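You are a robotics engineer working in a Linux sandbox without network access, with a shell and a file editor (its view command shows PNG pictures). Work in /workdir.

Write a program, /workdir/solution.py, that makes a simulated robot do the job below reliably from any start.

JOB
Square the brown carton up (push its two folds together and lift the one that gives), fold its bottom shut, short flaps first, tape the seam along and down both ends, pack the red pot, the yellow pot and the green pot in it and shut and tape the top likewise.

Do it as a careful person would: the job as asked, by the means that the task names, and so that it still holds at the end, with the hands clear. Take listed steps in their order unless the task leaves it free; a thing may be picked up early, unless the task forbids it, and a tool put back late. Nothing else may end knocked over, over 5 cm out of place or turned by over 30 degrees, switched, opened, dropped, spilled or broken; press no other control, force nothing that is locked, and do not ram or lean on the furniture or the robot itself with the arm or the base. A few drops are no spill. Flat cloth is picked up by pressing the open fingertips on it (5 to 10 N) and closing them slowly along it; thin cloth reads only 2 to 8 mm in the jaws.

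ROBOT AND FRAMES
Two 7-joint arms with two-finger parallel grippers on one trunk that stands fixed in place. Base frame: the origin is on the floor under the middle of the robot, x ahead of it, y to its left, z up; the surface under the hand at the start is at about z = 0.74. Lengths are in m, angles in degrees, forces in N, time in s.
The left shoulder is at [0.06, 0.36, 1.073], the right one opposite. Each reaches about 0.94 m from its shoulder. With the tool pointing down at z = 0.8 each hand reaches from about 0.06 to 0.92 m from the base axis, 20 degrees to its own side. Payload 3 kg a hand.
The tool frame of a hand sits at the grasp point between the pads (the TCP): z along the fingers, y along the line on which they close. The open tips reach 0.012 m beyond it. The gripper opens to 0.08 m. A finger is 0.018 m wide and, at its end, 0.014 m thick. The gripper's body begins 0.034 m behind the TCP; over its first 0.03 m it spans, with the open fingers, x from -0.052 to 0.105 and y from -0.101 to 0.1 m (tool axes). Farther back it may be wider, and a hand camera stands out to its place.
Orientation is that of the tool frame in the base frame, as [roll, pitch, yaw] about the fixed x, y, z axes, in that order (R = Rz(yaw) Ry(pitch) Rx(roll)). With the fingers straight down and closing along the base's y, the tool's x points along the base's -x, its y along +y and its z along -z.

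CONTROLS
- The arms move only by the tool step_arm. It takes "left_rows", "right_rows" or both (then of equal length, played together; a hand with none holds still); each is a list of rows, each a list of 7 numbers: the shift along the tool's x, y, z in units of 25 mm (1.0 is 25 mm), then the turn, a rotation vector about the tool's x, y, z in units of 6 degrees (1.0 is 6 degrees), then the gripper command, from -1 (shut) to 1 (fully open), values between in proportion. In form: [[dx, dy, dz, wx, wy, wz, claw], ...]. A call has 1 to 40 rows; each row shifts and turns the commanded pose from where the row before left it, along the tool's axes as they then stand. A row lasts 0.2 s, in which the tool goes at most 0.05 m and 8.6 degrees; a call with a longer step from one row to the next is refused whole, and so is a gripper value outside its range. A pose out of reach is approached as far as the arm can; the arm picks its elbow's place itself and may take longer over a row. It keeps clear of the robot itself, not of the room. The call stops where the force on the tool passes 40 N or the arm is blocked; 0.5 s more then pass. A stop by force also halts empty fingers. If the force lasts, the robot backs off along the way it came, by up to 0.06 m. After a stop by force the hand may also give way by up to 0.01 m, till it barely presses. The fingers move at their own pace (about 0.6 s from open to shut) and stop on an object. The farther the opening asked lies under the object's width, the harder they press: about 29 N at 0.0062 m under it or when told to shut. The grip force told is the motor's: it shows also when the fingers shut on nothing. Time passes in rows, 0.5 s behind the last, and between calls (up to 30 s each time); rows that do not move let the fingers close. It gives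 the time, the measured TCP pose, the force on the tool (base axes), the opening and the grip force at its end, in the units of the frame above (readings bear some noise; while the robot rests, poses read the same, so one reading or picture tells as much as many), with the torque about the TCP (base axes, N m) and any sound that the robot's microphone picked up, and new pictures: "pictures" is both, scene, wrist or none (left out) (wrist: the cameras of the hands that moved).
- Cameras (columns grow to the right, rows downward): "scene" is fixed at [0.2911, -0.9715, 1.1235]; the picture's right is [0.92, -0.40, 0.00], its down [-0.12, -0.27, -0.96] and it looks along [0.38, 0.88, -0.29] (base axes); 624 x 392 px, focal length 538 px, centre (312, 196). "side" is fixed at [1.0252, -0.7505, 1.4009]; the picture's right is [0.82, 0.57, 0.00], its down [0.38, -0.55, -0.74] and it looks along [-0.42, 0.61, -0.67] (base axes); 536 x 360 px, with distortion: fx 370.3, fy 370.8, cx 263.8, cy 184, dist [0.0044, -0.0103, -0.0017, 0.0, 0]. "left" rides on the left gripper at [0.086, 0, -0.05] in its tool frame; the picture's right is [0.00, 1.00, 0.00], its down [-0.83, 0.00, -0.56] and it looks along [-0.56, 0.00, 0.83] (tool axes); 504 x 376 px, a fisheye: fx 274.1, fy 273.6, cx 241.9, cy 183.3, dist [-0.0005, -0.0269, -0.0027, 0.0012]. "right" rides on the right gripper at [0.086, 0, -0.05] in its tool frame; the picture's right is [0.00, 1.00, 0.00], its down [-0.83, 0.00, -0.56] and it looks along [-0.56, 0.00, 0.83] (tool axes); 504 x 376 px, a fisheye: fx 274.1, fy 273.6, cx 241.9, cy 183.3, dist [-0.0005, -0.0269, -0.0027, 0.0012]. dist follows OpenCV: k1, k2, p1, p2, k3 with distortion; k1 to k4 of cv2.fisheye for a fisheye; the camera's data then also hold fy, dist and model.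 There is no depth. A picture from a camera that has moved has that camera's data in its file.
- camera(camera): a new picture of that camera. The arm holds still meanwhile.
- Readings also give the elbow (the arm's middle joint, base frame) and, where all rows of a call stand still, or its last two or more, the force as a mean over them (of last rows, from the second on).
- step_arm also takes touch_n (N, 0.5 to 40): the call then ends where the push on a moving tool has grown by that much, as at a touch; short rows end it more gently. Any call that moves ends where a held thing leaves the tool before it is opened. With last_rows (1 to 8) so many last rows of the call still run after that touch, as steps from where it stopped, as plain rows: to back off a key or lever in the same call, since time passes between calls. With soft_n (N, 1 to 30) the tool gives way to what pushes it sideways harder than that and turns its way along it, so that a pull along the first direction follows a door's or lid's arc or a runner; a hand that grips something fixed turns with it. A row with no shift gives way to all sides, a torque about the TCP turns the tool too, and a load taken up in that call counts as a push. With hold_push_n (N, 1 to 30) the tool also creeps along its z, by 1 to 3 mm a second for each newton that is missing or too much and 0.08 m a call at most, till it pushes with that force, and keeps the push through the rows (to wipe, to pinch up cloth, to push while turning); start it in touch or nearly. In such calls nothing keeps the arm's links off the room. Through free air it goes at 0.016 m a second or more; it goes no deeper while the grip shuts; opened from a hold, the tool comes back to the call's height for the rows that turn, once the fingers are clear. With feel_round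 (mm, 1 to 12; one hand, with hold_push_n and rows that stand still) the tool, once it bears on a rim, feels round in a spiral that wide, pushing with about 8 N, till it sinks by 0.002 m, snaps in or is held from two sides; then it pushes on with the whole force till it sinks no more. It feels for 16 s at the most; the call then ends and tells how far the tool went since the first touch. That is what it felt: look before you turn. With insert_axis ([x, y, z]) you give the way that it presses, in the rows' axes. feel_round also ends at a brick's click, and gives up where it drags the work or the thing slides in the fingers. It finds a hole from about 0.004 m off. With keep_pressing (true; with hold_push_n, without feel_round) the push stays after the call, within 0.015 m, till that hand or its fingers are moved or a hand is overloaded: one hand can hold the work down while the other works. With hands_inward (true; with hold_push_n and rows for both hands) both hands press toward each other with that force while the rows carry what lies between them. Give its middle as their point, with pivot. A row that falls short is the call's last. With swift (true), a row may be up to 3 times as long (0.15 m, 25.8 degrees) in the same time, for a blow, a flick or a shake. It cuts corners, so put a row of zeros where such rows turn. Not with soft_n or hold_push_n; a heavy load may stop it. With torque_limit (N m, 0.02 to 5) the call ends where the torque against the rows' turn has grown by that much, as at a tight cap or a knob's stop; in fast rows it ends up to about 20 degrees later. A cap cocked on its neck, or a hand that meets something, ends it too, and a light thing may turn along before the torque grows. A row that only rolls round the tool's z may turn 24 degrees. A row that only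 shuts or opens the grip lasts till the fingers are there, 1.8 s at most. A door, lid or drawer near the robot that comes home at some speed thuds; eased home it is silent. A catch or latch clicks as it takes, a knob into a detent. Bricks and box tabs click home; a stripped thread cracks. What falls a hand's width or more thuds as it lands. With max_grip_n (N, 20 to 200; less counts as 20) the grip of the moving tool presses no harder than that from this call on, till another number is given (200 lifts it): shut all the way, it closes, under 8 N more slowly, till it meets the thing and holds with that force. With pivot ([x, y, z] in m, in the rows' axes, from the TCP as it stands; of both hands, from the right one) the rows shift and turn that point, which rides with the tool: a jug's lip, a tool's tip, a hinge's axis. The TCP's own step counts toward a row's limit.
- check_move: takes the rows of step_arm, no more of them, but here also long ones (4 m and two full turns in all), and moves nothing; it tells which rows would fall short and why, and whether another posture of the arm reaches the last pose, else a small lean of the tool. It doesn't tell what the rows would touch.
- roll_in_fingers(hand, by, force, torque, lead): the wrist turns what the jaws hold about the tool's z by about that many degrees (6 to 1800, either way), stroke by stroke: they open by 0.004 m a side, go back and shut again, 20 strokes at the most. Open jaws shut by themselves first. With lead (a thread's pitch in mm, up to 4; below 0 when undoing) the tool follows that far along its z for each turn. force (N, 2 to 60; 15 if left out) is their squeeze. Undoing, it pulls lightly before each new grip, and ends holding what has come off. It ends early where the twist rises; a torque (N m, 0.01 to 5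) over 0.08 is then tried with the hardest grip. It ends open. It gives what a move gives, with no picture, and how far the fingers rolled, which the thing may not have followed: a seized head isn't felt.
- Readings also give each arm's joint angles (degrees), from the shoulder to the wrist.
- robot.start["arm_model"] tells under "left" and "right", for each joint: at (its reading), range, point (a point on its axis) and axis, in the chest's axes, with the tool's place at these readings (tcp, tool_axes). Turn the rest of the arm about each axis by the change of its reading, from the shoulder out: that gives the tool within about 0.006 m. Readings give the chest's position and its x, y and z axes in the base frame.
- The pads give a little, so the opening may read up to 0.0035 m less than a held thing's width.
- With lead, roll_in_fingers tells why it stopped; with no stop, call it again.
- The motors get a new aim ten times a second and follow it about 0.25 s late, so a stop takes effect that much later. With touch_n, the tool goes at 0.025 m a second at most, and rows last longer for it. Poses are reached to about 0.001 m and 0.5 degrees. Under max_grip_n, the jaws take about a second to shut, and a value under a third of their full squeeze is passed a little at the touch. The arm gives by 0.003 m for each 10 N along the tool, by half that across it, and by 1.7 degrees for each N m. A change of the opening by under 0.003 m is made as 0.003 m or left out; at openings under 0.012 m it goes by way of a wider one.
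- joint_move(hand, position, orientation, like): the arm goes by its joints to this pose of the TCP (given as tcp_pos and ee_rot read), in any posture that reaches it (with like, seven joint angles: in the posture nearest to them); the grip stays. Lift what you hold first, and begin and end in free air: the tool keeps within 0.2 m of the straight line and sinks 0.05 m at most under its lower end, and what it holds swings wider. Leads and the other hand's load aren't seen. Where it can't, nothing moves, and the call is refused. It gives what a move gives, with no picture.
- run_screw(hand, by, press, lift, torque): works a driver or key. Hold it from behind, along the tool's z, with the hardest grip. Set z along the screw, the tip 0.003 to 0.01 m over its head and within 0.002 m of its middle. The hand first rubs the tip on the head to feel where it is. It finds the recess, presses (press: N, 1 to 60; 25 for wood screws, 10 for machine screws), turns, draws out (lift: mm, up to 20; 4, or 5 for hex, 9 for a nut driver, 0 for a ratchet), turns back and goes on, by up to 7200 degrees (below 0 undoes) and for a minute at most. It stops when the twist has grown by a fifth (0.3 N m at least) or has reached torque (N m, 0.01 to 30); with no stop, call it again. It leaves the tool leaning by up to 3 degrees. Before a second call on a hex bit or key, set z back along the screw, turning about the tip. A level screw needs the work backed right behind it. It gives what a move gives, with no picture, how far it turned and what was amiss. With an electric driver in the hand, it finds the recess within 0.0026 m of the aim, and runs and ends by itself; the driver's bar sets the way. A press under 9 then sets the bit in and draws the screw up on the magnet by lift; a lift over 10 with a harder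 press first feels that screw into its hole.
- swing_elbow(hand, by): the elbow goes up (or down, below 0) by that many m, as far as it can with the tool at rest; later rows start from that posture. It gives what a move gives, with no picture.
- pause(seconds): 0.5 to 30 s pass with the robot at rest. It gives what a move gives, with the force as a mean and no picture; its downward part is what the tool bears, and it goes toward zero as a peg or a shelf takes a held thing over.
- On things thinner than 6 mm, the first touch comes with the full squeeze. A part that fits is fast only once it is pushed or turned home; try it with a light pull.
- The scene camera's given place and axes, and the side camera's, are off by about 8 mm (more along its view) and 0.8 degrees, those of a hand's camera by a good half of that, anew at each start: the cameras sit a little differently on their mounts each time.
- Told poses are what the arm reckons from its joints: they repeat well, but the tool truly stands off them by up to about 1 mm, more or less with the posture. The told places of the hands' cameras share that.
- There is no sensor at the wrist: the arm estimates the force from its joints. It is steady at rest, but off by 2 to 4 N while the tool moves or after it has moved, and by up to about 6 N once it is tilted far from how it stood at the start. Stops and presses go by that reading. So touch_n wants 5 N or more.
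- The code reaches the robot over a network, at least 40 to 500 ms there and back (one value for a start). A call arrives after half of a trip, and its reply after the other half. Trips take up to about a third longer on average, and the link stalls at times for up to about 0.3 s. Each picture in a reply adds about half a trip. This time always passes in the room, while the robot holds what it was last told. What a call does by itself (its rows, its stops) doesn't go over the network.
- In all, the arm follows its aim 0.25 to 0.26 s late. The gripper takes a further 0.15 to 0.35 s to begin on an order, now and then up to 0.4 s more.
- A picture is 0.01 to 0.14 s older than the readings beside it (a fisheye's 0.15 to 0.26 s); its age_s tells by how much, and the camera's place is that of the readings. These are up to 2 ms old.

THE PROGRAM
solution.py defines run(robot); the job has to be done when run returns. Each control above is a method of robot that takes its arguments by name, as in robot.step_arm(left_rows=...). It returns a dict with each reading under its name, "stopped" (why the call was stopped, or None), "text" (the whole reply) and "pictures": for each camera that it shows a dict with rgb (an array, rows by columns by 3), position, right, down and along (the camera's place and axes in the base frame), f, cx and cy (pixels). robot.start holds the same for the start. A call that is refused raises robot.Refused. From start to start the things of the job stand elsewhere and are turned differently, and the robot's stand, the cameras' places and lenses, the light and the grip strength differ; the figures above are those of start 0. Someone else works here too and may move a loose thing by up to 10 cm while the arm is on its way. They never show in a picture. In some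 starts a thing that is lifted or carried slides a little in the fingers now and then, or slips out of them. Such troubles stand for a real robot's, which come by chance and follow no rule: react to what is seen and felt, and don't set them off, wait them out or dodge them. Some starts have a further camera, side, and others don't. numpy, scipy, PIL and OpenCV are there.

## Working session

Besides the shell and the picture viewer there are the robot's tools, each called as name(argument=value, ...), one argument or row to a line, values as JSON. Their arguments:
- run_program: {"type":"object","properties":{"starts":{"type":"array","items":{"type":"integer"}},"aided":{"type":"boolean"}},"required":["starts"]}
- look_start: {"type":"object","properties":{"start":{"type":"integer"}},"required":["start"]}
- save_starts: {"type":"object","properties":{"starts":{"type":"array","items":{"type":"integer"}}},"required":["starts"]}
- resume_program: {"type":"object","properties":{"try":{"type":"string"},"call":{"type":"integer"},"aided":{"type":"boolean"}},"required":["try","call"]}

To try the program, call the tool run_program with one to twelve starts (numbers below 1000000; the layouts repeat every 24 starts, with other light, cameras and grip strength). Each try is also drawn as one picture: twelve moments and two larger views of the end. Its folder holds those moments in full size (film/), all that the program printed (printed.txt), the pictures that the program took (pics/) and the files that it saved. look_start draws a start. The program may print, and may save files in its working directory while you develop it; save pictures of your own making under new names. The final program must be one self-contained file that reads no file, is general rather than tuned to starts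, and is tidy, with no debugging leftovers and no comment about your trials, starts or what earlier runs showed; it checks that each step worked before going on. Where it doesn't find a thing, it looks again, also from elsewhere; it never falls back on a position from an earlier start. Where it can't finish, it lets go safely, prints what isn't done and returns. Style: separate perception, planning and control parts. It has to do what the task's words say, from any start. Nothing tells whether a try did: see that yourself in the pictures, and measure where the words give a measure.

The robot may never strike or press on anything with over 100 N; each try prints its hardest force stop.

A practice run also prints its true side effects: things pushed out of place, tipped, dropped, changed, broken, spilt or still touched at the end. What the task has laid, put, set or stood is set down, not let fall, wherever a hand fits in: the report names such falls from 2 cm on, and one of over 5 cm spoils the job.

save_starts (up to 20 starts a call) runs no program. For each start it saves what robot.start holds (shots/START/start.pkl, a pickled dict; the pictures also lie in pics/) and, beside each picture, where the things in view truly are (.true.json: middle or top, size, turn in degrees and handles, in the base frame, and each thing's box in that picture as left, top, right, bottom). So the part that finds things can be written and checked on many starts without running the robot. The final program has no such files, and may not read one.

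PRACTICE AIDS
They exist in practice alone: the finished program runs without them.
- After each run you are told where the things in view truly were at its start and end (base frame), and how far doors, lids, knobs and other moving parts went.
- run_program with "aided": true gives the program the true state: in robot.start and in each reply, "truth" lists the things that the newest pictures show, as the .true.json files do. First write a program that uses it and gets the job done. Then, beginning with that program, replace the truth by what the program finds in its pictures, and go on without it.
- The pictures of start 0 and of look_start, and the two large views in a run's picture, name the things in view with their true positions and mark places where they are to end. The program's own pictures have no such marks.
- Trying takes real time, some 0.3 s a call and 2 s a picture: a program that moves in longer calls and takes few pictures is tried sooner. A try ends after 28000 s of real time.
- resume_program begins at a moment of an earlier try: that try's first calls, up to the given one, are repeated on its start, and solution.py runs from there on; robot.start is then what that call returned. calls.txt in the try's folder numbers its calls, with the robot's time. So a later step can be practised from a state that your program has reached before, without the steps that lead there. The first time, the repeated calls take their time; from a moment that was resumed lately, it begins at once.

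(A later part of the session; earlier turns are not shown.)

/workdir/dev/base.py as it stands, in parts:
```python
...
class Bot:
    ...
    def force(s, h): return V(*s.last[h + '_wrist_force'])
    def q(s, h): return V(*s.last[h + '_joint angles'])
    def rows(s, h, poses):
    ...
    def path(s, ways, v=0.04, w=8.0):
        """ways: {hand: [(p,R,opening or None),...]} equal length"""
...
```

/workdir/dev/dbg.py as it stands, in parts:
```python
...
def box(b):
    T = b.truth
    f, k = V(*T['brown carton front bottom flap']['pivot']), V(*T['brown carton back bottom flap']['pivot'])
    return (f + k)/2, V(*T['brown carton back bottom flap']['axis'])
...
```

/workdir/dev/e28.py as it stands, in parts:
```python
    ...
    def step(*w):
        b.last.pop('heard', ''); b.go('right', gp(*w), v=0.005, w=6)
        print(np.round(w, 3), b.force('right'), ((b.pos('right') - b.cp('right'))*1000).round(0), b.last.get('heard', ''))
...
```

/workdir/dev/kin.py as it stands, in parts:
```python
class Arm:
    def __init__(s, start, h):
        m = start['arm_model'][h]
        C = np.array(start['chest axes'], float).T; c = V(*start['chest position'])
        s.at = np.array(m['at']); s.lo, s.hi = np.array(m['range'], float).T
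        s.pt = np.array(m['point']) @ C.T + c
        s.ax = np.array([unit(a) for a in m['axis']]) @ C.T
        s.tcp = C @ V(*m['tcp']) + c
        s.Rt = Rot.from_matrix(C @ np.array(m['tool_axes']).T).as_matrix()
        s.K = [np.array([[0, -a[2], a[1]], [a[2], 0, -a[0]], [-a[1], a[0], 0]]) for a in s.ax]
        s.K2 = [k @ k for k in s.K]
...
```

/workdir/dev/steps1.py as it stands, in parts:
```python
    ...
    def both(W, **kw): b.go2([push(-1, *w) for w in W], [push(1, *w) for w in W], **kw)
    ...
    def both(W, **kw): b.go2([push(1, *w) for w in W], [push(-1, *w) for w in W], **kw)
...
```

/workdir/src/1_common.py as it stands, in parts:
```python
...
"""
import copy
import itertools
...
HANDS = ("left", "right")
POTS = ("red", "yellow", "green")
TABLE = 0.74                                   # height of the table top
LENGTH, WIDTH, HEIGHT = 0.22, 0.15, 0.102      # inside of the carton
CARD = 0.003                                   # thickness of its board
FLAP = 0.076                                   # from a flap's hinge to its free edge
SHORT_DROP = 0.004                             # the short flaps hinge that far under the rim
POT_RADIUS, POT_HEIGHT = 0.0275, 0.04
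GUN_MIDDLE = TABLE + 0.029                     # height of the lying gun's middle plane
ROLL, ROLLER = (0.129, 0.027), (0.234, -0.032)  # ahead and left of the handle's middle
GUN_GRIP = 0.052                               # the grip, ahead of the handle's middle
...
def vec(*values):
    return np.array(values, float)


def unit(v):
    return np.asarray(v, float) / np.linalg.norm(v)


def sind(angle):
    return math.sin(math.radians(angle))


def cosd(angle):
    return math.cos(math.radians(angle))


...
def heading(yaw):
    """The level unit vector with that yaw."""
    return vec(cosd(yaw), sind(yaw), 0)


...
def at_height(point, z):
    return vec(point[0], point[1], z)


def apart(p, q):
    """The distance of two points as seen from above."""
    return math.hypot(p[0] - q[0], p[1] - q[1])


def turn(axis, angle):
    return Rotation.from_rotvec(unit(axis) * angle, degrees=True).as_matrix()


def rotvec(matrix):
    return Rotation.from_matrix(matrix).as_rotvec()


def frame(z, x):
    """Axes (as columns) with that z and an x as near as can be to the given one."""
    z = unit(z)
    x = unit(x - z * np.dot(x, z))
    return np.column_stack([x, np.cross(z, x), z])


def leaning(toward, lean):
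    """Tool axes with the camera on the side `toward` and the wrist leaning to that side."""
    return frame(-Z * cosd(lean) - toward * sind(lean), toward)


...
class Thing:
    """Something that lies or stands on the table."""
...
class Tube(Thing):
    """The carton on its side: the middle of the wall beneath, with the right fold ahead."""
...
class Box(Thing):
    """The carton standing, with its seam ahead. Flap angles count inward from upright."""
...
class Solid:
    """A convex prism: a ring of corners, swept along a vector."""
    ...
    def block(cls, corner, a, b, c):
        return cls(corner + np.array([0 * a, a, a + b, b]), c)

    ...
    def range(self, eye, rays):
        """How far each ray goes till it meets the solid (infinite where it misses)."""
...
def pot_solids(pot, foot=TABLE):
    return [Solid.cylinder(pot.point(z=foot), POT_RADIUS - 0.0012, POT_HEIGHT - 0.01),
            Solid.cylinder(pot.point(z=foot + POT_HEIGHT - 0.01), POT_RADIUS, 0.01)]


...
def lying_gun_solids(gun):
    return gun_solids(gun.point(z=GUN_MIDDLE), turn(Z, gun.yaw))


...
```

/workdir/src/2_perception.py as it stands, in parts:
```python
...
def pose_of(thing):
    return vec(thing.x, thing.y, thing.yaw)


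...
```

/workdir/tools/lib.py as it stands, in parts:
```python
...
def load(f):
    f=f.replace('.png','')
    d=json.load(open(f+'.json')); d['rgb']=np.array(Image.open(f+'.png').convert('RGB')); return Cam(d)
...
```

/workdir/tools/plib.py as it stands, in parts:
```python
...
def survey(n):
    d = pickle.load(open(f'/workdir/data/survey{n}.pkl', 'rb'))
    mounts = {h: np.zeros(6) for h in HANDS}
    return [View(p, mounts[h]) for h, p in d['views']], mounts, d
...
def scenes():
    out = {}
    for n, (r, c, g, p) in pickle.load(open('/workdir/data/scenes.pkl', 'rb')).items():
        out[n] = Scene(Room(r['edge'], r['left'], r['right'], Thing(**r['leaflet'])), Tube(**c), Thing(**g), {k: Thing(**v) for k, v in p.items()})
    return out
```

```bash
cd /workdir; cat > src/3_planning.py <<'E'


# ======================================================================================
# Planning: the arms and what they must keep clear of
# ======================================================================================

Pose = collections.namedtuple("Pose", "point axes opening")

OPEN = 0.08
DOWN = frame(-Z, -X)

# Balls (x, y, z, radius) that stand for a hand and for the tape gun in it, in tool axes.
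HAND_BALLS = [(0, y, z, 0.022) for y in (-0.08, -0.04, 0, 0.04, 0.08) for z in (-0.056, -0.09)] + [
    (0.088, 0, -0.065, 0.024), (-0.035, 0, -0.064, 0.022)]
GUN_BALLS = [(-0.077, 0.027, 0, 0.056), (-0.182, -0.032, 0, 0.028), (0.1, 0, 0, 0.02)]


def shifted(pose, by, opening=None):
    return Pose(pose.point + by, pose.axes, pose.opening if opening is None else opening)


def tips_at(point, axes, opening):
    """The pose that puts the middle of the fingers' ends at that point."""
    return Pose(point - 0.012 * axes[:, 2], axes, opening)


def subdivide(starts, ways, step, turn_step):
    """Cuts the hands' ways into poses at most a step apart that belong together in time."""
    poses = {hand: [starts[hand]] for hand in ways}
    for goals in zip(*ways.values()):
        legs = {hand: (poses[hand][-1], goal, rotvec(poses[hand][-1].axes.T @ goal.axes))
                for hand, goal in zip(ways, goals)}
        count = max(math.ceil(max(np.linalg.norm(b.point - a.point) / step,
                                  np.degrees(np.linalg.norm(twist)) / turn_step, 1) - 1e-6)
                    for a, b, twist in legs.values())
        for hand, (a, b, twist) in legs.items():
            poses[hand] += [Pose(a.point + (b.point - a.point) * k / count,
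                                 a.axes @ Rotation.from_rotvec(twist * k / count).as_matrix(), b.opening)
                            for k in range(1, count + 1)]
    return {hand: way[1:] for hand, way in poses.items()}


def hand_balls(points, axes, opening, load=()):
    """The hand's balls (x, y, z, radius) for a row of tool poses."""
    fingers = [(0, side * (opening / 2 + out), z, radius) for side in (1, -1)
               for out, z, radius in ((0.007, 0.002, 0.009), (0.013, -0.022, 0.013))]
    local = np.array([*HAND_BALLS, *fingers, *load])
    centres = points[..., None, :] + local[:, :3] @ np.swapaxes(axes, -1, -2)
    return np.concatenate([centres, np.broadcast_to(local[:, 3:], centres.shape[:-1] + (1,))], axis=-1)


def gap_between(first, second):
    """The smallest gap between two sets of balls."""
    distance = np.linalg.norm(first[..., :, None, :3] - second[..., None, :, :3], axis=-1)
    return (distance - first[..., :, None, 3] - second[..., None, :, 3]).min(axis=(-1, -2))


class Obstacles:
    """Blocks and cylinders, for measuring gaps to."""

    def __init__(self, solids):
        self.shapes = []
        for solid in solids:
            corners, k = solid.corners, len(solid.corners) // 2
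            side, sweep = corners[1] - corners[0], corners[k] - corners[0]
            axes = frame(sweep, side)
            middle = corners.mean(axis=0)
            local = np.abs((corners - middle) @ axes)
            radius = np.hypot(local[:, 0], local[:, 1]).max() if k > 4 else 0.0
            self.shapes.append((middle, axes, local.max(axis=0) * ((0, 0, 1) if radius else 1), radius))

    def gap(self, balls):
        gap = np.full(balls.shape[:-2], 1.0)
        for middle, axes, half, radius in self.shapes:
            out = np.maximum(np.abs((balls[..., :3] - middle) @ axes) - half, 0)
            distance = np.hypot(np.maximum(np.hypot(out[..., 0], out[..., 1]) - radius, 0), out[..., 2])
            gap = np.minimum(gap, (distance - balls[..., 3]).min(axis=-1))
        return gap


def fixed_solids(room):
    """The walls with their door posts, and the leaflet."""
    solids = [Solid.block(vec(room.edge + 0.72, -2, 0), X, 4 * Y, 3 * Z)]
    for y, out in ((room.left, Y), (room.right, -Y)):
        solids += [Solid.block(vec(room.edge - 0.06, y, 0), X, out, 3 * Z),
                   Solid.block(vec(room.edge - 0.07, y, 0) - 0.025 * out, 0.07 * X, out, 3 * Z)]
    if room.leaflet:
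        ahead, left = room.leaflet.ahead, room.leaflet.left
        slope = 0.0965 * ahead + 0.265 * Z
        solids.append(Solid.block(room.leaflet.point(-0.006, -0.21), slope, 0.42 * left,
                                  0.3 * np.cross(left, unit(slope))))
    return solids


def loose_solids(scene):
    """The solids of the loose things, by name."""
    solids = {colour: pot_solids(pot)[:1] + pot_solids(pot)[1:] for colour, pot in scene.pots.items()}
    if scene.carton:
        solids["carton"] = scene.carton.solids()
    if scene.gun:
        solids["gun"] = lying_gun_solids(scene.gun)
    solids["table"] = [Solid.block(vec(scene.room.edge - 0.01, -2, TABLE), X, 4 * Y, -0.2 * Z)]
    return solids


def obstacles(scene, but=()):
    loose = [solid for name, solids in loose_solids(scene).items() if name not in but for solid in solids]
    return Obstacles(fixed_solids(scene.room) + loose)


class Arm:
    """An arm's kinematics, worked out for many postures at a time."""

    RADII = vec(0.07, 0.07, 0.065, 0.065, 0.06, 0.055, 0.035, 0.05, 0.05, 0.048, 0.046)

    def __init__(self, start, hand):
        model = start["arm_model"][hand]
        chest, origin = np.array(start["chest axes"], float), np.array(start["chest position"], float)
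        self.zero = np.array(model["at"], float)
        self.low, self.high = np.array(model["range"], float).T
        self.pivots = np.array(model["point"]) @ chest + origin
        self.hinges = np.array([unit(axis) for axis in model["axis"]]) @ chest
        self.tcp = np.array(model["tcp"]) @ chest + origin
        self.tool = Rotation.from_matrix((np.array(model["tool_axes"]) @ chest).T).as_matrix()
        self.crosses = np.array([np.cross(np.eye(3), axis) for axis in self.hinges])

    def chain(self, postures):
        """The tool's place and axes, and each joint's pivot and axis."""
        angles = np.radians(postures - self.zero)[..., None, None]
        turns = np.eye(3) + np.sin(angles) * self.crosses + (1 - np.cos(angles)) * (self.crosses @ self.crosses)
        axes, shift, pivots, hinges = np.eye(3), np.zeros(postures.shape[:-1] + (3,)), [], []
        for i in range(7):
            pivots.append(axes @ self.pivots[i] + shift)
            axes = axes @ turns[..., i, :, :]
            hinges.append(axes @ self.hinges[i])
            shift = pivots[-1] - axes @ self.pivots[i]
        return axes @ self.tcp + shift, axes @ self.tool, np.stack(pivots, axis=-2), np.stack(hinges, axis=-2)

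    def solve(self, postures, pose, rounds):
        """Moves the postures to the pose with the least joint motion, as the robot does.

        Gives them with what they miss the pose by and how freely they move there.
        """
        for k in range(rounds + 1):
            point, axes, pivots, hinges = self.chain(postures)
            miss = np.c_[pose.point - point, 0.3 * rotvec(pose.axes @ np.swapaxes(axes, 1, 2))]
            rates = np.concatenate([np.cross(hinges, point[:, None] - pivots), 0.3 * hinges], axis=2)
            square = np.swapaxes(rates, 1, 2) @ rates
            if k == rounds:
                return postures, np.linalg.norm(miss, axis=1), np.sqrt(np.abs(np.linalg.eigvalsh(square)[:, 0]))
            change = (rates @ np.linalg.solve(square + 1e-4 * np.eye(6), miss[..., None]))[..., 0]
            change *= np.minimum(1, 0.4 / (np.abs(change).max(axis=1, keepdims=True) + 1e-9))
            postures = np.clip(postures + np.degrees(change), self.low, self.high)

    def postures(self, pose, near):
        """A spread of postures that reach the pose, with the elbow up and the shoulder forward."""
        seeds = np.random.default_rng(0).uniform((-50, -10, -70, 60, -150, 10, -190), (50, 50, 70, 150, 150, 130, 100), (150, 7))
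        found, miss, _ = self.solve(np.vstack([near, seeds]), pose, 30)
        kept = []
        for posture in found[(miss < 5e-4) & (np.abs(found[:, 0]) < 115) & (np.abs(found[:, 2]) < 125)]:
            if all(np.abs(posture - other).max() > 7 for other in kept):
                kept.append(posture)
        return np.array(kept).reshape(-1, 7)

    def balls(self, postures):
        """Balls (x, y, z, radius) that stand for the links, without the hand."""
        _, _, pivots, hinges = self.chain(postures)
        shoulder, upper, elbow, wrist, flange = (pivots[..., i, :] for i in (1, 2, 3, 4, 6))
        bend, back, fork, rear = hinges[..., 3, :], hinges[..., 4, :], -hinges[..., 5, :], hinges[..., 6, :]
        centres = np.stack([(shoulder + upper) / 2, upper, elbow + 0.05 * bend, elbow - 0.05 * bend,
                            wrist + 0.3 * back, wrist + 0.21 * back, wrist + 0.11 * back + 0.075 * fork,
                            wrist + 0.07 * fork, wrist, flange + 0.125 * rear, flange + 0.055 * rear], axis=-2)
        return np.concatenate([centres, np.broadcast_to(self.RADII[:, None], centres.shape[:-1] + (1,))], axis=-1)

    def all_balls(self, postures, load=()):
        return np.concatenate([self.balls(postures), hand_balls(*self.chain(postures)[:2], OPEN, load)], axis=-2)


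class Planner:
    """Finds postures in which tool paths can be followed, and joint routes to them."""

    GAP = 0.04          # gaps, joint margins and mobilities from which on all is well
    MARGIN = 20.0
    MOBILITY = 0.06

    def __init__(self, start):
        self.arms = {hand: Arm(start, hand) for hand in HANDS}

    def hand_gap(self, path, around, load=()):
        return min(around.gap(hand_balls(pose.point, pose.axes, pose.opening, load)) for pose in path)

    def tracks(self, hand, path, now, around):
        """Each way to follow the path: its postures, and a score that is above 0 if it works."""
        arm = self.arms[hand]
        postures = arm.postures(path[0], now)
        if not len(postures):
            return np.zeros((0, len(path), 7)), np.zeros(0)
        track, score = [], np.ones(len(postures))
        for pose in path:
            postures, miss, mobility = arm.solve(postures, pose, 3)
            margin = np.minimum(postures - arm.low, arm.high - postures).min(axis=1)
            score = np.min([score, (margin - 2) / self.MARGIN, mobility / self.MOBILITY - 0.1, 1.2 - miss / 0.001], axis=0)
            track.append(postures)
        track = np.stack(track, axis=1)
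        return track, np.minimum(score, around.gap(arm.balls(track)).min(axis=1) / self.GAP)

    def postures(self, ways, now, scene, touched=(), load=()):
        """The best postures to begin these ways in: (score, {hand: track of postures})."""
        starts = {hand: way[0] for hand, way in ways.items()}
        paths = subdivide(starts, ways, 0.04, 12)
        links = obstacles(scene, but=[name for name in touched if name in POTS or name == "gun"])
        untouched = obstacles(scene, but=[*touched, "table"])
        limit = min(self.hand_gap(path, untouched, load) for path in paths.values()) / (self.GAP / 4)
        choices = {}
        for hand in HANDS:
            if hand not in ways:
                choices[hand] = [(1.0, 0.0, now[hand][None], self.arms[hand].all_balls(now[hand][None]))]
                continue
            tracks, scores = self.tracks(hand, paths[hand], now[hand], links)
            costs = 0.001 * np.linalg.norm(tracks[:, 0] - now[hand], axis=1)
            choices[hand] = [(scores[i], costs[i], tracks[i], self.arms[hand].all_balls(tracks[i], load))
                             for i in np.argsort(costs - scores)[:10]]
        best, best_worth = (-np.inf, {}), -np.inf
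        for left, right in itertools.product(*choices.values()):
            arms_only = len(Arm.RADII)
            between = min(gap_between(left[3][:, :arms_only], right[3]).min(), gap_between(left[3], right[3][:, :arms_only]).min())
            score = min(left[0], right[0], between / self.GAP)
            worth = score + 0.2 * (left[0] + right[0]) - left[1] - right[1]
            if worth > best_worth:
                tracks = {hand: choice[2] for hand, choice in zip(HANDS, (left, right)) if hand in ways}
                best, best_worth = (min(score, limit), tracks), worth
        return best

    def route(self, hand, now, goal, scene, load=()):
        """Postures that lead from the present one to the goal through free air, or None."""
        arm, around = self.arms[hand], obstacles(scene)
        other = next(self.arms[h].all_balls(now[h]) for h in HANDS if h != hand)

        def gaps(postures):
            balls = arm.all_balls(postures, load)
            return np.minimum(around.gap(balls), gap_between(balls, other))

        def free(first, last):
            share = np.linspace(0, 1, 21)[:, None]
            postures = first[:, None] + (last - first)[:, None] * share
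            points = arm.chain(postures)[0]
            line = points[:, :1] + (points[:, -1:] - points[:, :1]) * share
            near_line = np.linalg.norm(points - line, axis=2).max(axis=1) < 0.17
            stays_up = points[..., 2].min(axis=1) > np.minimum(points[:, 0, 2], points[:, -1, 2]) - 0.04
            return near_line & stays_up & (gaps(postures).min(axis=1) > wanted)

        start = now[hand]
        wanted = min(0.035, gaps(start) - 0.004, gaps(goal) - 0.004)
        if free(start[None], goal[None])[0]:
            return [goal]
        random = np.random.default_rng(0)
        for count, spread in ((1, 12), (1, 25), (2, 15), (2, 28), (3, 15), (3, 28)):
            stops = np.linspace(start, goal, count + 2) + np.zeros((300, 1, 1))
            stops[:, 1:-1] += random.normal(0, spread, (300, 1, 7)) + random.normal(0, spread / 3, (300, count, 7))
            stops[:, 1:-1] = np.clip(stops[:, 1:-1], arm.low + 8, arm.high - 8)
            for k in range(count + 1):
                stops = stops[free(stops[:, k], stops[:, k + 1])] if len(stops) else stops
            if len(stops):
                return list(stops[np.linalg.norm(np.diff(stops, axis=1), axis=2).sum(axis=1).argmin(), 1:])
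        return None


# ======================================================================================
# Planning: places
# ======================================================================================

SEAM_YAW = -25.0        # gives each arm one end and one side of the box


def gun_side(scene):
    """The y of the gun's leftmost point."""
    return max(solid.corners[:, 1].max() for solid in lying_gun_solids(scene.gun))


def work_place(scene):
    """Where the box is to stand: on the table, before the leaflet and well left of the gun."""
    room = scene.room
    y = max(room.left - 0.56, gun_side(scene) + 0.33)
    x = 0.63
    if room.leaflet:
        x = min(x, room.leaflet.x - math.tan(math.radians(room.leaflet.yaw)) * (y - 0.1 - room.leaflet.y) - 0.23)
    return Box(max(x, room.edge + 0.125), y, SEAM_YAW)


def opening_place(scene, place):
    """Where the flat carton is to lie, with room for the right hand beside its fold."""
    return Tube(max(place.x - 0.02, scene.room.edge + 0.095), max(place.y - 0.02, gun_side(scene) + 0.39), -90.0)


def out_of_the_way(spot, place, flat):
    """Whether a pot can wait there while the carton is worked on."""
    offset = spot.point() - place.point()
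    beside_box = offset @ place.left > 0.28 or offset @ place.ahead < -0.26
    return beside_box and spot.y > flat.y + 0.28


def parking_spots(scene, colour, place, flat):
    """Free spots for a pot that are out of the way, the nearest first."""
    room, pot = scene.room, scene.pots[colour]
    others = [other for name, other in scene.pots.items() if name != colour]
    spots = [Thing(x, y) for x in np.arange(max(room.edge + 0.055, 0.45), 0.77, 0.02)
             for y in np.arange(flat.y + 0.285, room.left - 0.11, 0.02)]
    spots = [spot for spot in spots if out_of_the_way(spot, place, flat)
             and all(apart(spot.point(), other.point()) > 0.09 for other in others)]
    return sorted(spots, key=lambda spot: apart(spot.point(), pot.point()))


# ======================================================================================
# Planning: tool paths. A manoeuvre is {phase: {hand: [poses]}}, in the order of its phases.
# ======================================================================================

def joined(manoeuvre, phases=None):
    """Each hand's poses over the phases; a hand that rests in one keeps its pose."""
    phases = [manoeuvre[name] for name in phases or manoeuvre]
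    ways = {hand: [] for hand in HANDS if any(hand in phase for phase in phases)}
    for phase in phases:
        length = len(next(iter(phase.values())))
        for hand, way in ways.items():
            way += phase.get(hand) or (way[-1:] or next(p[hand] for p in phases if hand in p)[:1]) * length
    return ways


def mirrored(pose_of, steps, left=1):
    """The same steps for both hands, each on its own side (1 or -1)."""
    return {hand: [pose_of(side, *step) for step in steps] for hand, side in zip(HANDS, (left, -left))}


def camera_pose(target, azimuth, tilt, distance, opening=OPEN):
    """The tool pose that looks at the target from that side, `tilt` off the vertical."""
    back = heading(azimuth) * sind(tilt) + Z * cosd(tilt)
    axes = leaning(heading(azimuth), tilt - 30)
    return Pose(target + distance * back - axes @ vec(0.086, 0, -0.05), axes, opening)


def stand_off(place):
    """Where the hands wait, with the work place in view of both."""
    middle = place.point(z=TABLE + 0.1)
    return {"left": [camera_pose(middle, 125, 36, 0.44)], "right": [camera_pose(middle, -125, 36, 0.44)]}


def drag(flat, goal, hand="right"):
    """Flat fingertips slide the carton over the table."""
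    def press(tube, height):
        return tips_at(tube.point(0.075, z=TABLE + height), leaning(-tube.left, 0), OPEN)
    return {"over": {hand: [press(flat, 0.12)]},
            "press": {hand: [press(flat, 0.03), press(flat, 0.004)]},
            "slide": {hand: [press(goal, 0.004)]},
            "off": {hand: [press(goal, 0.12)]}}


def square_up(flat):
    """The folds are pushed together and the right one lifted; then it is bent well past square."""
    way = flat.ahead
    fold, hinge = flat.point(-LENGTH / 2, z=TABLE + CARD), flat.point(LENGTH / 2, z=TABLE + CARD)

    def brace(lean, push, up=0.0):
        axes = leaning(-way, lean)
        tip = fold + (push - 0.0058 * sind(lean)) * way + (0.018 * sind(lean) - 0.0015 + up) * Z
        return tips_at(tip + 0.009 * axes[:, 0], axes, 0.05)

    def lift(angle, push, up=0.0):
        edge = hinge + WIDTH * (way * cosd(angle) + Z * max(0, sind(angle) - 0.035))
        return tips_at(edge + (0.009 - push) * way + (up - 0.0015) * Z, leaning(way, 0), 0.05)

    def straddle(angle, push, down=0.0):
        axes = frame(-Z * cosd(15) - way * sind(15), -flat.left)
        ridge = hinge + WIDTH * (way * cosd(angle) + Z * sind(angle)) + CARD * Z
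        depth = OPEN * sind(15)
        out = CARD * sind(angle) - depth * math.tan(math.radians(min(15, 90 - angle)))
        return tips_at(ridge - (depth + down) * Z + (out - push) * way + OPEN / 2 * axes[:, 1], axes, OPEN)

    first = [(2, 0), (2, 0.015), (6, 0.015), (12, 0.014), (20, 0.008), (30, 0.005), (45, 0.004), (55, 0.003)]
    second = [(17, 0, 0.002, -0.004), (30, 0, 0.003, -0.002), (40, 5, 0.003, 0), (50, 12, 0.003, 0),
              (60, 20, 0.003, 0.001), (70, 20, 0.002, 0.003), (82, 20, 0.002, 0.006)]
    return {
        "over": {"left": [brace(0, -0.012, 0.1)], "right": [lift(2, -0.012, 0.1)]},
        "beside": {"left": [brace(0, -0.012, 0.02), brace(0, -0.012)],
                   "right": [lift(2, -0.012, 0.02), lift(2, -0.012)]},
        "lift": {"left": [brace(0, push) for _, push in first], "right": [lift(*step) for step in first]},
        "ease": {"right": [lift(45, 0), lift(30, 0), lift(15, 0), lift(15, -0.02), lift(15, -0.02, 0.05)]},
        "straddle": {"right": [straddle(17, -0.015, -0.04), straddle(17, -0.015, -0.004)]},
        "raise": {"left": [brace(lean, push) for _, lean, push, _ in second],
                  "right": [straddle(angle, push, down) for angle, _, push, down in second]},
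        "release": {"left": [brace(20, -0.01, 0.002), brace(20, -0.03, 0.02)]},
        "aside": {"left": [brace(0, -0.06, 0.06), brace(0, -0.06, 0.1), brace(0, -0.14, 0.22)]},
        "bend": {"right": [straddle(angle, 0.001, 0.005) for angle in range(90, 141, 10)]},
        "back": {"right": [straddle(angle, 0, 0.002) for angle in range(130, 69, -10)] + [straddle(60, -0.02, -0.04)]},
        "off": {"right": [straddle(60, -0.02, -0.12)]},
    }


def stand_up(tube, place):
    """The upper bottom flap is pinched, and the tube swung on end and set at the work place."""
    forward, reach = tube.left, HEIGHT + 2 * FLAP - 0.018
    pinch = tube.point(WIDTH * cosd(tube.skew), 0.018 - HEIGHT / 2 - FLAP, TABLE + 1.5 * CARD + WIDTH * sind(tube.skew))
    level = frame(forward, tube.ahead)
    end = place.point(-WIDTH / 2 * cosd(tube.skew), -WIDTH / 2, TABLE + reach - 0.001)
    swing = [Pose(at_height(pinch + (0.12 * forward + (end - pinch)[1] * Y) * tilt / 90,
                            TABLE + 0.022 + reach * sind(tilt) + WIDTH * cosd(tilt)),
                  frame(forward * cosd(tilt) - Z * sind(tilt), tube.ahead), 0) for tilt in range(0, 91, 10)]
    upright = leaning(-place.ahead, 0)
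    return {
        "over": {"right": [Pose(pinch - 0.08 * forward + 0.12 * Z, frame(forward - 0.6 * Z, tube.ahead), 0.05)]},
        "reach": {"right": [Pose(pinch - 0.06 * forward, level, 0.05), Pose(pinch, level, 0.05)]},
        "swing": {"right": swing + [Pose(end + 0.02 * Z, upright, 0)]},
        "set": {"right": [Pose(end, upright, 0)]},
        "off": {"right": [Pose(end + 0.02 * Z, upright, 0.03), Pose(end + 0.1 * Z, upright, 0.03)]},
    }


def fold_short_flaps(box):
    """One finger of each hand bends a short flap down into the box, so that it stays level."""
    def push(side, inward, height, opening):
        tip = box.point(side * (LENGTH / 2 + 0.0155 - inward + opening / 2), z=box.rim - SHORT_DROP + height + 0.0019)
        return tips_at(tip, leaning(-side * box.left, 12), opening)

    phases = {
        "over": [(-0.018, 0.13, 0.02)],
        "beside": [(-0.018, 0.05, 0.02)],
        "fold": [(0, 0.05, 0.03), (0.01, 0.048, 0.045), (0.02, 0.044, 0.06), (0.03, 0.035, OPEN),
                 (0.034, 0.02, OPEN), (0.034, 0.002, OPEN)],
        "bend": [(0.034, -0.037, OPEN), (0.026, -0.037, OPEN)],
        "off": [(0.034, -0.035, OPEN), (0.034, 0.03, OPEN), (0.02, 0.13, OPEN)],
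    }
    return {name: mirrored(push, steps, left=-1) for name, steps in phases.items()}


def flap_axes(box, side, angle):
    """A long flap's hinge, the way to its free edge and its outer normal."""
    out = side * box.left
    return (box.point(z=box.rim) + (WIDTH + CARD) / 2 * out,
            Z * cosd(angle) - out * sind(angle), out * cosd(angle) + Z * sind(angle))


def fold_long_flaps(box):
    """Both hands crease the long flaps down onto the short ones."""
    def push(side, angle, lean=35, along=0.055, off=0.0, up=0.0):
        hinge, way, normal = flap_axes(box, side, angle)
        axes = leaning(side * box.left, lean)
        if angle < 0:
            tip = hinge + FLAP * way + CARD / 2 * normal + (0.0095 + off) * side * box.left - 0.023 * Z
        else:
            tip = hinge + along * way + (0.002 + off) * normal + 0.009 * axes[:, 0] * np.clip(8 * axes[:, 0] @ normal, -1, 1)
        return tips_at(tip + up * Z, axes, 0.05)

    first = min(*box.long_flaps, -1)
    phases = {
        "over": [(first, 0, 0.055, 0.015, 0.08)],
        "beside": [(first, 0, 0.055, 0.015)],
        "fold": [(angle, 0) for angle in np.linspace(first, -1, 5)] + [
            (0, 0), (10, 5), (20, 20), (30,), (45,), (60,), (75, 35, 0.05), (90, 35, 0.05)],
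        "off": [(75, 35, 0.05), (60,), (45,), (30,), (15,), (15, 35, 0.11, 0.02)],
    }
    return {name: mirrored(push, steps) for name, steps in phases.items()}


def spread_long_flaps(box):
    """Both hands bend the long flaps outward, so that a hand fits between them."""
    def push(side, angle, along=0.055, off=0.0):
        hinge, way, normal = flap_axes(box, side, -angle)
        axes = leaning(side * box.left, 10)
        tip = hinge + along * way - (CARD / 2 + off) * normal - 0.009 * axes[:, 0] * np.clip(8 * axes[:, 0] @ normal, -1, 1)
        return tips_at(tip, axes, 0.05)

    phases = {
        "over": [(20, 0.17)],
        "inside": [(0, 0.11, 0.015), (0, 0.055, 0.015)],
        "bend": [(angle,) for angle in range(0, 106, 15)],
        "off": [(90,), (75,), (60,), (45,), (30,), (30, 0.2)],
    }
    return {name: mirrored(push, steps) for name, steps in phases.items()}


def turn_over(box):
    """The box is clamped between the fingertips; the right hand turns it about the left one."""
    def pivot(z, squeeze):
        axes = frame(-box.left * cosd(8) - Z * sind(8), Z)
        return tips_at(box.point(0, WIDTH / 2 + CARD + 0.00125 - squeeze, z - 0.009), axes, 0)

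    def crank(z, squeeze, angle):
        side, tilt = turn(box.left, angle) @ -Z, 8 * cosd(angle)
        axes = frame(box.left * cosd(tilt) + side * sind(tilt), side)
        return tips_at(box.point(0, squeeze - WIDTH / 2 - CARD - 0.009 * abs(sind(tilt)), z), axes, OPEN)

    grasp = box.rim - 0.062
    high, low = grasp + 0.06, TABLE + 0.0635
    phases = {
        "over": [(grasp + 0.12, -0.05, 0)],
        "beside": [(grasp, -0.02, 0)],
        "clamp": [(grasp, 0.008, 0)],
        "lift": [(high, 0.008, 0)],
        "turn": [(high, 0.008, angle) for angle in range(15, 181, 15)],
        "set": [(low, 0.008, 180)],
        "off": [(low, -0.02, 180), (low + 0.16, -0.05, 180)],
    }
    return {name: {"left": [pivot(*step[:2]) for step in steps], "right": [crank(*step) for step in steps]}
            for name, steps in phases.items()}


def gun_grip(gun):
    return Pose(gun.point(GUN_GRIP, z=GUN_MIDDLE), leaning(-gun.ahead, 0), 0.06)


ROLLER_IN_HAND = vec(GUN_GRIP - ROLLER[0], -0.034, 0)


def roller_at(box, along, up, tilt):
    """The pose with the gun's roller there, from the middle of the lid; tilt 0 hangs it upright."""
    ahead = -Z * cosd(tilt) - box.ahead * sind(tilt)
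    axes = frame(box.left, -ahead)
    return Pose(box.point(along, z=box.rim + CARD / 2 + up) - axes @ ROLLER_IN_HAND, axes, 0)


def hold_flaps(box):
    """The left fingers press both long flaps down at the near end."""
    def press(up, aside=0.0):
        return Pose(box.point(-0.08, aside, box.rim + up), leaning(-box.ahead, 0), 0.07)
    return {"over": {"left": [press(0.12)]}, "near": {"left": [press(0.06)]}, "press": {"left": [press(0.004)]},
            "off": {"left": [press(0.044), press(0.124, 0.15)]}}


def hold_box(box):
    """The left fingers press on the lid beside the seam."""
    def press(up, aside=0.0):
        return tips_at(box.point(0.02, 0.058 + aside, box.rim + 0.0067 + up), leaning(box.left, 35), OPEN)
    return {"over": {"left": [press(0.1, 0.08)]}, "near": {"left": [press(0.015)]}, "press": {"left": [press(-0.01)]},
            "off": {"left": [press(0.09, 0.1)]}}


def lay_tape(box, gun, far=0.0, top=0.0, near=0.0):
    """The gun rolls up the far end, along the seam and down the near end, where it cuts.

    `far`, `top` and `near` tell how much farther out than expected the roller met each face.
    """
    grip, touch, tail = gun_grip(gun), LENGTH / 2 + 0.0155, -0.05

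    def at_far(out, up, tilt=0):
        return roller_at(box, touch + far + out, up + top, tilt)

    def at_near(out, up, tilt=-60):
        return roller_at(box, -touch - near - out, up + top, tilt)

    def cut(tilt):
        return at_near(max(0, 0.023 * cosd(tilt) + 0.014 * sind(tilt) - 0.012) - 0.005, tail, tilt)

    high = Pose(grip.point + 0.25 * Z, grip.axes, 0)
    waiting = shifted(at_far(0.025, 0.005), -0.1 * box.left)
    away = at_near(0.04, tail, -35)
    risen = shifted(away, 0.12 * Z - 0.03 * box.ahead)
    phases = {
        "over": [shifted(grip, 0.12 * Z)],
        "grip": [shifted(grip, 0.04 * Z), grip],
        "lift": [high],
        "ready": [waiting, at_far(0.02, tail)],
        "far": [at_far(-0.009, tail)],
        "rise": [at_far(-0.009, -0.002), at_far(-0.011, 0.008), at_far(-0.016, 0.017),
                 at_far(-0.0275, 0.017, -5), at_far(-0.0305, 0.006, -10)],
        "begin": [roller_at(box, 0.05, 0.006 + top, -10)],
        "seam": [roller_at(box, -0.05, 0.006 + top, -10), at_near(-0.0225, 0.006, -15)],
        "round": [at_near(-0.0215, 0.015, -20), at_near(-0.0055, 0.015), at_near(0.0055, 0.008), at_near(0.006, -0.012)],
        "near": [at_near(-0.005, -0.014)],
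        "down": [at_near(-0.005, tail)],
        "cut": [cut(-45), cut(-35)],
        "away": [away],
        "home": [risen, shifted(risen, 0.12 * Z - 0.25 * box.left + 0.15 * box.ahead), shifted(high, -0.05 * Z),
                 shifted(grip, 0.03 * Z, 0)],
        "set": [shifted(grip, 0 * Z, 0)],
        "off": [grip, shifted(grip, 0.15 * Z)],
    }
    return {name: {"right": way} for name, way in phases.items()}


def carry_pot(pot, grip_axes, foot, set_axes, grip_height, lift, hand="left"):
    """A pot is taken from the table and set with its foot there."""
    grip = Pose(pot.point(z=TABLE + grip_height), grip_axes, 0.074)
    rest = Pose(foot + grip_height * Z, set_axes, 0)
    top = max(lift, foot[2] - TABLE + 0.01) + grip.point[2]
    phases = {
        "over": [shifted(grip, 0.085 * Z)],
        "grip": [shifted(grip, 0.04 * Z), grip],
        "lift": [Pose(at_height(grip.point, top), grip_axes, 0)],
        "carry": [Pose(at_height(rest.point, top), set_axes, 0)],
        "lower": [shifted(rest, 0.01 * Z)],
        "set": [rest],
        "off": [shifted(rest, 0.002 * Z, 0.068), Pose(at_height(rest.point, max(top, rest.point[2] + 0.085)), set_axes, 0.068)],
    }
    return {name: {hand: way} for name, way in phases.items()}


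def parking_moves(scene, colour, spot):
    """Ways to take a pot to the spot, the plainest first. It is kept low where the way is free."""
    pot = scene.pots[colour]
    line = np.linspace(pot.point(z=TABLE + 0.035), spot.point(z=TABLE + 0.035), 20)
    others = Obstacles([solid for name, other in scene.pots.items() if name != colour for solid in pot_solids(other)])
    lift = 0.017 if others.gap(np.c_[line, np.full(20, POT_RADIUS)]) > 0.03 else 0.047
    for lean, turned in itertools.product((0, -15, -30, -42), (0, 30, -30, 60, -60, 90, -90, 120, -120, 150, -150, 180)):
        for more in (0, 45, -45):
            yield carry_pot(pot, leaning(heading(180 + turned), lean), spot.point(),
                            leaning(heading(180 + turned + more), lean), 0.027, lift)


# Where the pots go in the box: (side of the camera, offset to that side, lean, height of the foot).
# Two stand across the middle and one on them, which leaves the short flaps room to swing.
PACKING = [(1, 0.039, 30, 0.0045), (-1, 0.02, 22, 0.0045), (1, 0.0095, 20, 0.045)]


def packing_moves(pot, box, number):
    """Ways to put a pot into the open box, the plainest first."""
    side, offset, lean, foot = PACKING[number]
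    axes = leaning(side * box.left, -lean)
    for turned in (0, -30, 30, -60, 60, -90, 90, -120, 120, -150, 150):
        yield carry_pot(pot, turn(Z, turned) @ axes, box.point(0, side * offset, TABLE + foot), axes, 0.035, 0.185)
E
sed -i 's/^import copy/import collections\nimport copy/' src/1_common.py
cat > /tmp/t5.py <<'E'
exec(open('/workdir/tools/plib.py').read())
S=scenes(); sel=[int(a) for a in sys.argv[1].split(',')] if len(sys.argv)>1 else list(S)
for n in sel:
    sc=S[n]; st=pickle.load(open(f'/workdir/data/survey{n}.pkl','rb'))['start']; P=Planner(st); t0=time.time()
    now={h:vec(*st[h+'_joint angles']) for h in HANDS}; out=[]
    def do(tag,man,touched=(),load=(),phases=None,keep=None):
        ways=joined(man,phases); s,tr=P.postures(ways,now,sc,touched,load); r=''
        for h in tr:
            rt=P.route(h,now,tr[h][0],sc); r+='X' if rt is None else str(len(rt)); now[h]=tr[h][0]
        for h in tr: now[h]=tr[h][-1]
        out.append('%s %.1f/%s'%(tag,s,r) if s<0.45 or 'X' in r else '')
        return tr
    def home(): do('home',{'a':stand_off(place)})
    def first(tag,gen,touched):
        best=None
        for k,man in enumerate(gen):
            if min(P.hand_gap(w,obstacles(sc,[*touched,'table'])) for w in joined(man).values())<0.004: continue
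            s,_=P.postures(joined(man),now,sc,touched)
            if best is None or s>best[0]: best=(s,man,k)
            if s>0.5: break
        if best is None: out.append(tag+' NONE')
        else: do(tag+'#%d'%best[2],best[1],touched)
    place=work_place(sc); flat=opening_place(sc,place); home()
    for c in sorted(POTS,key=lambda c:-sc.pots[c].y):
        if out_of_the_way(sc.pots[c],place,flat): continue
        sp=parking_spots(sc,c,place,flat)
        if not sp: out.append(c+' NOSPOT'); continue
        first('park-'+c,parking_moves(sc,c,sp[0]),[c]); sc.pots[c]=sp[0]
    home(); do('drag',drag(sc.carton,flat),['carton']); sc.carton=flat; home()
    do('square',square_up(flat),['carton']); sc.carton=replace(flat,skew=75); home()
    do('stand',stand_up(sc.carton,place),['carton']); sc.carton=place; home()
    def close(k):
        do('short'+k,fold_short_flaps(sc.carton),['carton']); sc.carton=replace(sc.carton,short_flaps=(90,90))
        do('long'+k,fold_long_flaps(sc.carton),['carton']); sc.carton=replace(sc.carton,long_flaps=(45,45)); home()
        sc.carton=replace(sc.carton,long_flaps=(90,90))
        do('tape'+k,lay_tape(sc.carton,sc.gun),['carton','gun'],GUN_BALLS); home()
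        do('hold'+k,hold_flaps(sc.carton),['carton']); do('holdb'+k,hold_box(sc.carton),['carton']); home()
    close('1'); do('flip',turn_over(sc.carton),['carton']); sc.carton=replace(place,closed_below=True); home()
    do('spread',spread_long_flaps(sc.carton),['carton']); sc.carton=replace(sc.carton,long_flaps=(-53,-53)); home()
    for i,c in enumerate(POTS): first('pack-'+c,packing_moves(sc.pots[c],sc.carton,i),[c,'carton']); del sc.pots[c]
    close('2')
    print(n,'M %.2f %.2f flat %.2f %.2f %.0fs'%(place.x,place.y,flat.x,flat.y,time.time()-t0),' | '.join(o for o in out if o),flush=True)
E
python3 /tmp/t5.py 6,1,3
```

```text
6 M 0.63 -0.13 flat 0.61 -0.10 13s drag -1.2/2 | square -1.2/11 | stand -1.3/3 | short1 -0.7/11 | long1 -1.2/12 | tape1 -1.2/2 | flip -1.5/11 | spread -1.2/12 | pack-red#4 -0.1/1 | pack-green#5 0.1/2 | short2 -0.7/11 | long2 -1.2/21 | tape2 -1.5/1
1 M 0.70 -0.11 flat 0.68 -0.05 16s yellow NOSPOT | drag -1.2/1 | square -1.2/11 | stand -1.2/3 | short1 -0.7/11 | long1 -1.2/22 | tape1 -1.2/2 | holdb1 -inf/ | flip -91.7/11 | spread -1.2/21 | pack-red#6 -8.0/1 | pack-yellow#0 0.1/1 | pack-green#1 -2.7/2 | short2 -0.7/12 | long2 -1.2/11 | tape2 -1.2/1 | holdb2 -1.4/1
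3 M 0.57 -0.13 flat 0.55 -0.14 11s drag -1.2/2 | square -1.2/12 | stand -1.5/1 | short1 -0.7/11 | long1 -1.2/12 | tape1 -1.5/1 | flip -1.5/11 | spread -1.2/11 | pack-red#4 -0.0/1 | pack-green#3 0.1/2 | short2 -0.7/11 | long2 -1.2/12 | tape2 -61.1/1
```

```bash
cd /workdir; cat >> tools/plib.py <<'E'
def why(P, ways, tr, sc, touched=(), load=(), now=None):
    paths = subdivide({h: w[0] for h, w in ways.items()}, ways, 0.04, 12); o = []
    names = {**{k: v for k, v in loose_solids(sc).items()}, 'fixed': fixed_solids(sc.room)}
    for h, t in tr.items():
        A = P.arms[h]; B = A.balls(t); m = np.minimum(t - A.low, A.high - t)
        r = [A.solve(q[None], p, 0) for q, p in zip(t, paths[h])]; miss = np.array([x[1][0] for x in r]); mob = np.array([x[2][0] for x in r])
        if m.min() < 11: o.append('%s j%d m%.0f@%d' % (h[0], m.min(0).argmin() + 1, m.min(), m.min(1).argmin()))
        if miss.max() > 7e-4: o.append('%s miss%.3f@%d' % (h[0], miss.max(), miss.argmax()))
        if mob.min() < 0.035: o.append('%s mob%.3f@%d' % (h[0], mob.min(), mob.argmin()))
        for k, v in names.items():
            if not (k in touched and k != 'carton'):
                g = Obstacles(v).gap(B[:, :, None, :])
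                if g.min() < 0.018: o.append('%s link%d-%s %.3f@%d' % (h[0], g.min(0).argmin(), k, g.min(), g.min(1).argmin()))
            if k not in touched and k != 'table':
                g = np.array([Obstacles(v).gap(hand_balls(*p, load)[:, None]) for p in paths[h]])
                if g.min() < 0.005: o.append('%s hand%d-%s %.3f@%d' % (h[0], g.min(0).argmin(), k, g.min(), g.min(1).argmin()))
    Bs = [P.arms[h].all_balls(tr[h] if h in tr else now[h][None], load if h in tr else ()) for h in HANDS]
    n = len(Arm.RADII); g = min(gap_between(Bs[0][:, :n], Bs[1]).min(), gap_between(Bs[0], Bs[1][:, :n]).min())
    if g < 0.018: o.append('arms %.3f' % g)
    return '[' + ', '.join(o) + ' /%d]' % len(next(iter(paths.values())))
E
python3 - <<'E'
s=open('/tmp/t5.py').read()
s=s.replace("out.append('%s %.1f/%s'%(tag,s,r) if","out.append('%s %.1f/%s '%(tag,s,r)+why(P,ways,tr,sc,touched,load,now) if")
open('/tmp/t5.py','w').write(s)
E
python3 /tmp/t5.py 6 | tr '|' '\n'
```

```text
6 M 0.63 -0.13 flat 0.61 -0.10 14s drag -1.2/2 [r link9-carton -0.043@3, r link9-table -0.048@4 /10] 
 square -1.2/11 [r link9-carton -0.046@7, r link9-table -0.048@3 /60] 
 stand -1.3/3 [r j4 m9@1, r link4-carton -0.052@10, r link4-table -0.042@8 /32] 
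 short1 -0.7/11 [l link10-carton 0.009@9, r link9-carton -0.030@9, r link4-fixed 0.006@10 /17] 
 long1 -1.2/12 [r link9-carton -0.048@9, arms 0.005 /25] 
 tape1 -1.2/2 [r j4 m10@63, r link4-carton -0.034@51, r link4-table -0.048@83, arms -0.014 /89] 
 flip -1.5/11 [l link9-red -0.001@35, l link2-fixed 0.009@0, r j2 m4@5, r link4-carton -0.060@39, r link4-table -0.034@35, arms 0.009 /41] 
 spread -1.2/12 [r link9-carton -0.048@7, r link4-table 0.018@13 /23] 
 pack-red#4 -0.1/1 [l mob0.027@8, l link7-carton -0.004@22, arms -0.002 /29] 
 pack-green#5 0.1/2 [l j7 m11@8, l mob0.016@6, arms 0.004 /28] 
 short2 -0.7/11 [l link10-carton 0.009@9, l link2-fixed 0.015@12, r link9-carton -0.030@9, r link9-table 0.003@10, r link4-fixed -0.024@10 /17] 
 long2 -1.2/21 [r link4-carton -0.049@17, arms 0.005 /25] 
 tape2 -1.5/1 [r j4 m5@63, r link4-carton -0.050@41, r link4-table -0.058@82, r link4-fixed 0.018@25 /88]
```

```bash
cd /workdir; python3 - <<'E'
import pickle
d=pickle.load(open('data/survey0.pkl','rb'))['start']
m=d['arm_model']['right']; print(m['at'],m['range'],m['point'],m['axis'],sep='\n')
E
```

```text
[-6.07, -17.56, 0.83, 152.92, 0.36, 44.63, -5.52]
[[-164.0, 164.0], [-99.0, 99.0], [-164.0, 164.0], [6.0, 174.0], [-164.0, 164.0], [-33.0, 179.0], [-209.0, 119.0]]
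[[0.06, -0.36, 0.0], [0.06, -0.36, 0.0], [-0.0348, -0.3499, 0.3013], [0.0435, -0.357, 0.3262], [0.3706, -0.3882, 0.1109], [0.3706, -0.3882, 0.1109], [0.4582, -0.3967, 0.0039]]
[[0.0, 0.0, 1.0], [0.1057, 0.9944, 0.0], [-0.3, 0.0319, 0.9534], [0.0919, 0.9958, -0.0044], [0.6994, -0.0677, -0.7115], [0.0964, 0.9953, 0.0], [0.0003, 0.0, -1.0]]
```

```bash
cd /workdir; python3 - <<'E'
s=open('src/3_planning.py').read()
s=s.replace("""        self.crosses = np.array""","""        self.backward = -np.sign(self.hinges[6] @ self.tool[:, 2])     # the arms mirror each other
        self.crosses = np.array""")
s=s.replace("""        bend, back, fork, rear = hinges[..., 3, :], hinges[..., 4, :], -hinges[..., 5, :], hinges[..., 6, :]
""","""        bend, fork = hinges[..., 3, :], -hinges[..., 5, :]
        back, rear = self.backward * hinges[..., 4, :], self.backward * hinges[..., 6, :]
""")
open('src/3_planning.py','w').write(s)
E
(python3 /tmp/t5.py 6,3 & python3 /tmp/t5.py 1,12 ; wait) | tr '|' '\n'
```

```text
6 M 0.63 -0.13 flat 0.61 -0.10 8s short1 0.2/11 [l link10-carton 0.009@9, r link10-carton 0.009@9 /17] 
 tape1 0.4/1 [r j4 m10@62 /89] 
 flip -0.0/11 [l link9-red -0.001@35, l link2-fixed 0.009@0 /41] 
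 pack-red#4 -0.1/1 [l mob0.027@8, l link7-carton -0.004@22 /29] 
 short2 0.2/11 [l link10-carton 0.009@9, r link10-carton 0.009@9 /17] 
 tape2 0.2/1 [r j4 m5@62 /88]
1 M 0.70 -0.11 flat 0.68 -0.05 13s yellow NOSPOT 
 square -0.3/11 [l hand10-red 0.004@34, l hand15-yellow -0.003@5 /60] 
 short1 0.2/11 [l link10-carton 0.009@9, r link10-carton 0.009@9 /17] 
 long1 0.1/21 [l mob0.013@0 /25] 
 holdb1 -inf/ [ /9] 
 flip -91.7/11 [l j2 m0@34, l miss0.093@34, l mob0.000@40, l hand8-yellow 0.002@34, l link4-fixed -0.049@4 /41] 
 pack-red#6 -8.0/1 [l j2 m11@23, l miss0.009@22, l mob0.000@27, l link7-carton -0.016@22, arms 0.013 /29] 
 pack-yellow#0 0.1/1 [l link10-carton 0.004@3 /26] 
 pack-green#1 -2.7/2 [l miss0.004@27, l mob0.000@23, arms 0.003 /28] 
 short2 0.2/11 [l link10-carton 0.009@9, r link10-carton 0.009@9 /17] 
 holdb2 -1.4/1 [l miss0.003@8, l mob0.000@0, l link4-fixed 0.008@8 /9]
3 M 0.57 -0.13 flat 0.55 -0.14 8s stand -1.5/1 [r j4 m0@2, r miss0.003@13 /32] 
 short1 0.2/11 [l link10-carton 0.009@9, r link10-carton 0.009@9 /17] 
 tape1 -0.0/1 [r j4 m2@62 /90] 
 flip -0.1/11 [l link10-red -0.006@35, l link2-fixed 0.008@0 /41] 
 pack-red#4 0.1/1 [l link7-carton 0.004@21 /28] 
 short2 0.2/11 [l link10-carton 0.009@9, r link10-carton 0.009@9 /17] 
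 tape2 -61.1/1 [r j4 m0@60, r miss0.062@62 /89]
12 M 0.70 -0.08 flat 0.68 -0.03 8s square -0.3/11 [l hand10-red -0.003@34 /60] 
 short1 0.2/11 [l link10-carton 0.009@9, r link10-carton 0.009@9 /17] 
 tape1 0.2/1 [r mob0.015@15 /90] 
 holdb1 0.0/1 [l mob0.006@8 /9] 
 flip -41.4/11 [l j2 m0@34, l miss0.043@34, l mob0.001@37 /41] 
 pack-red#3 -0.1/2 [l link7-carton -0.004@22, arms 0.001 /29] 
 short2 0.2/11 [l link10-carton 0.009@9, r link10-carton 0.009@9 /17]
```

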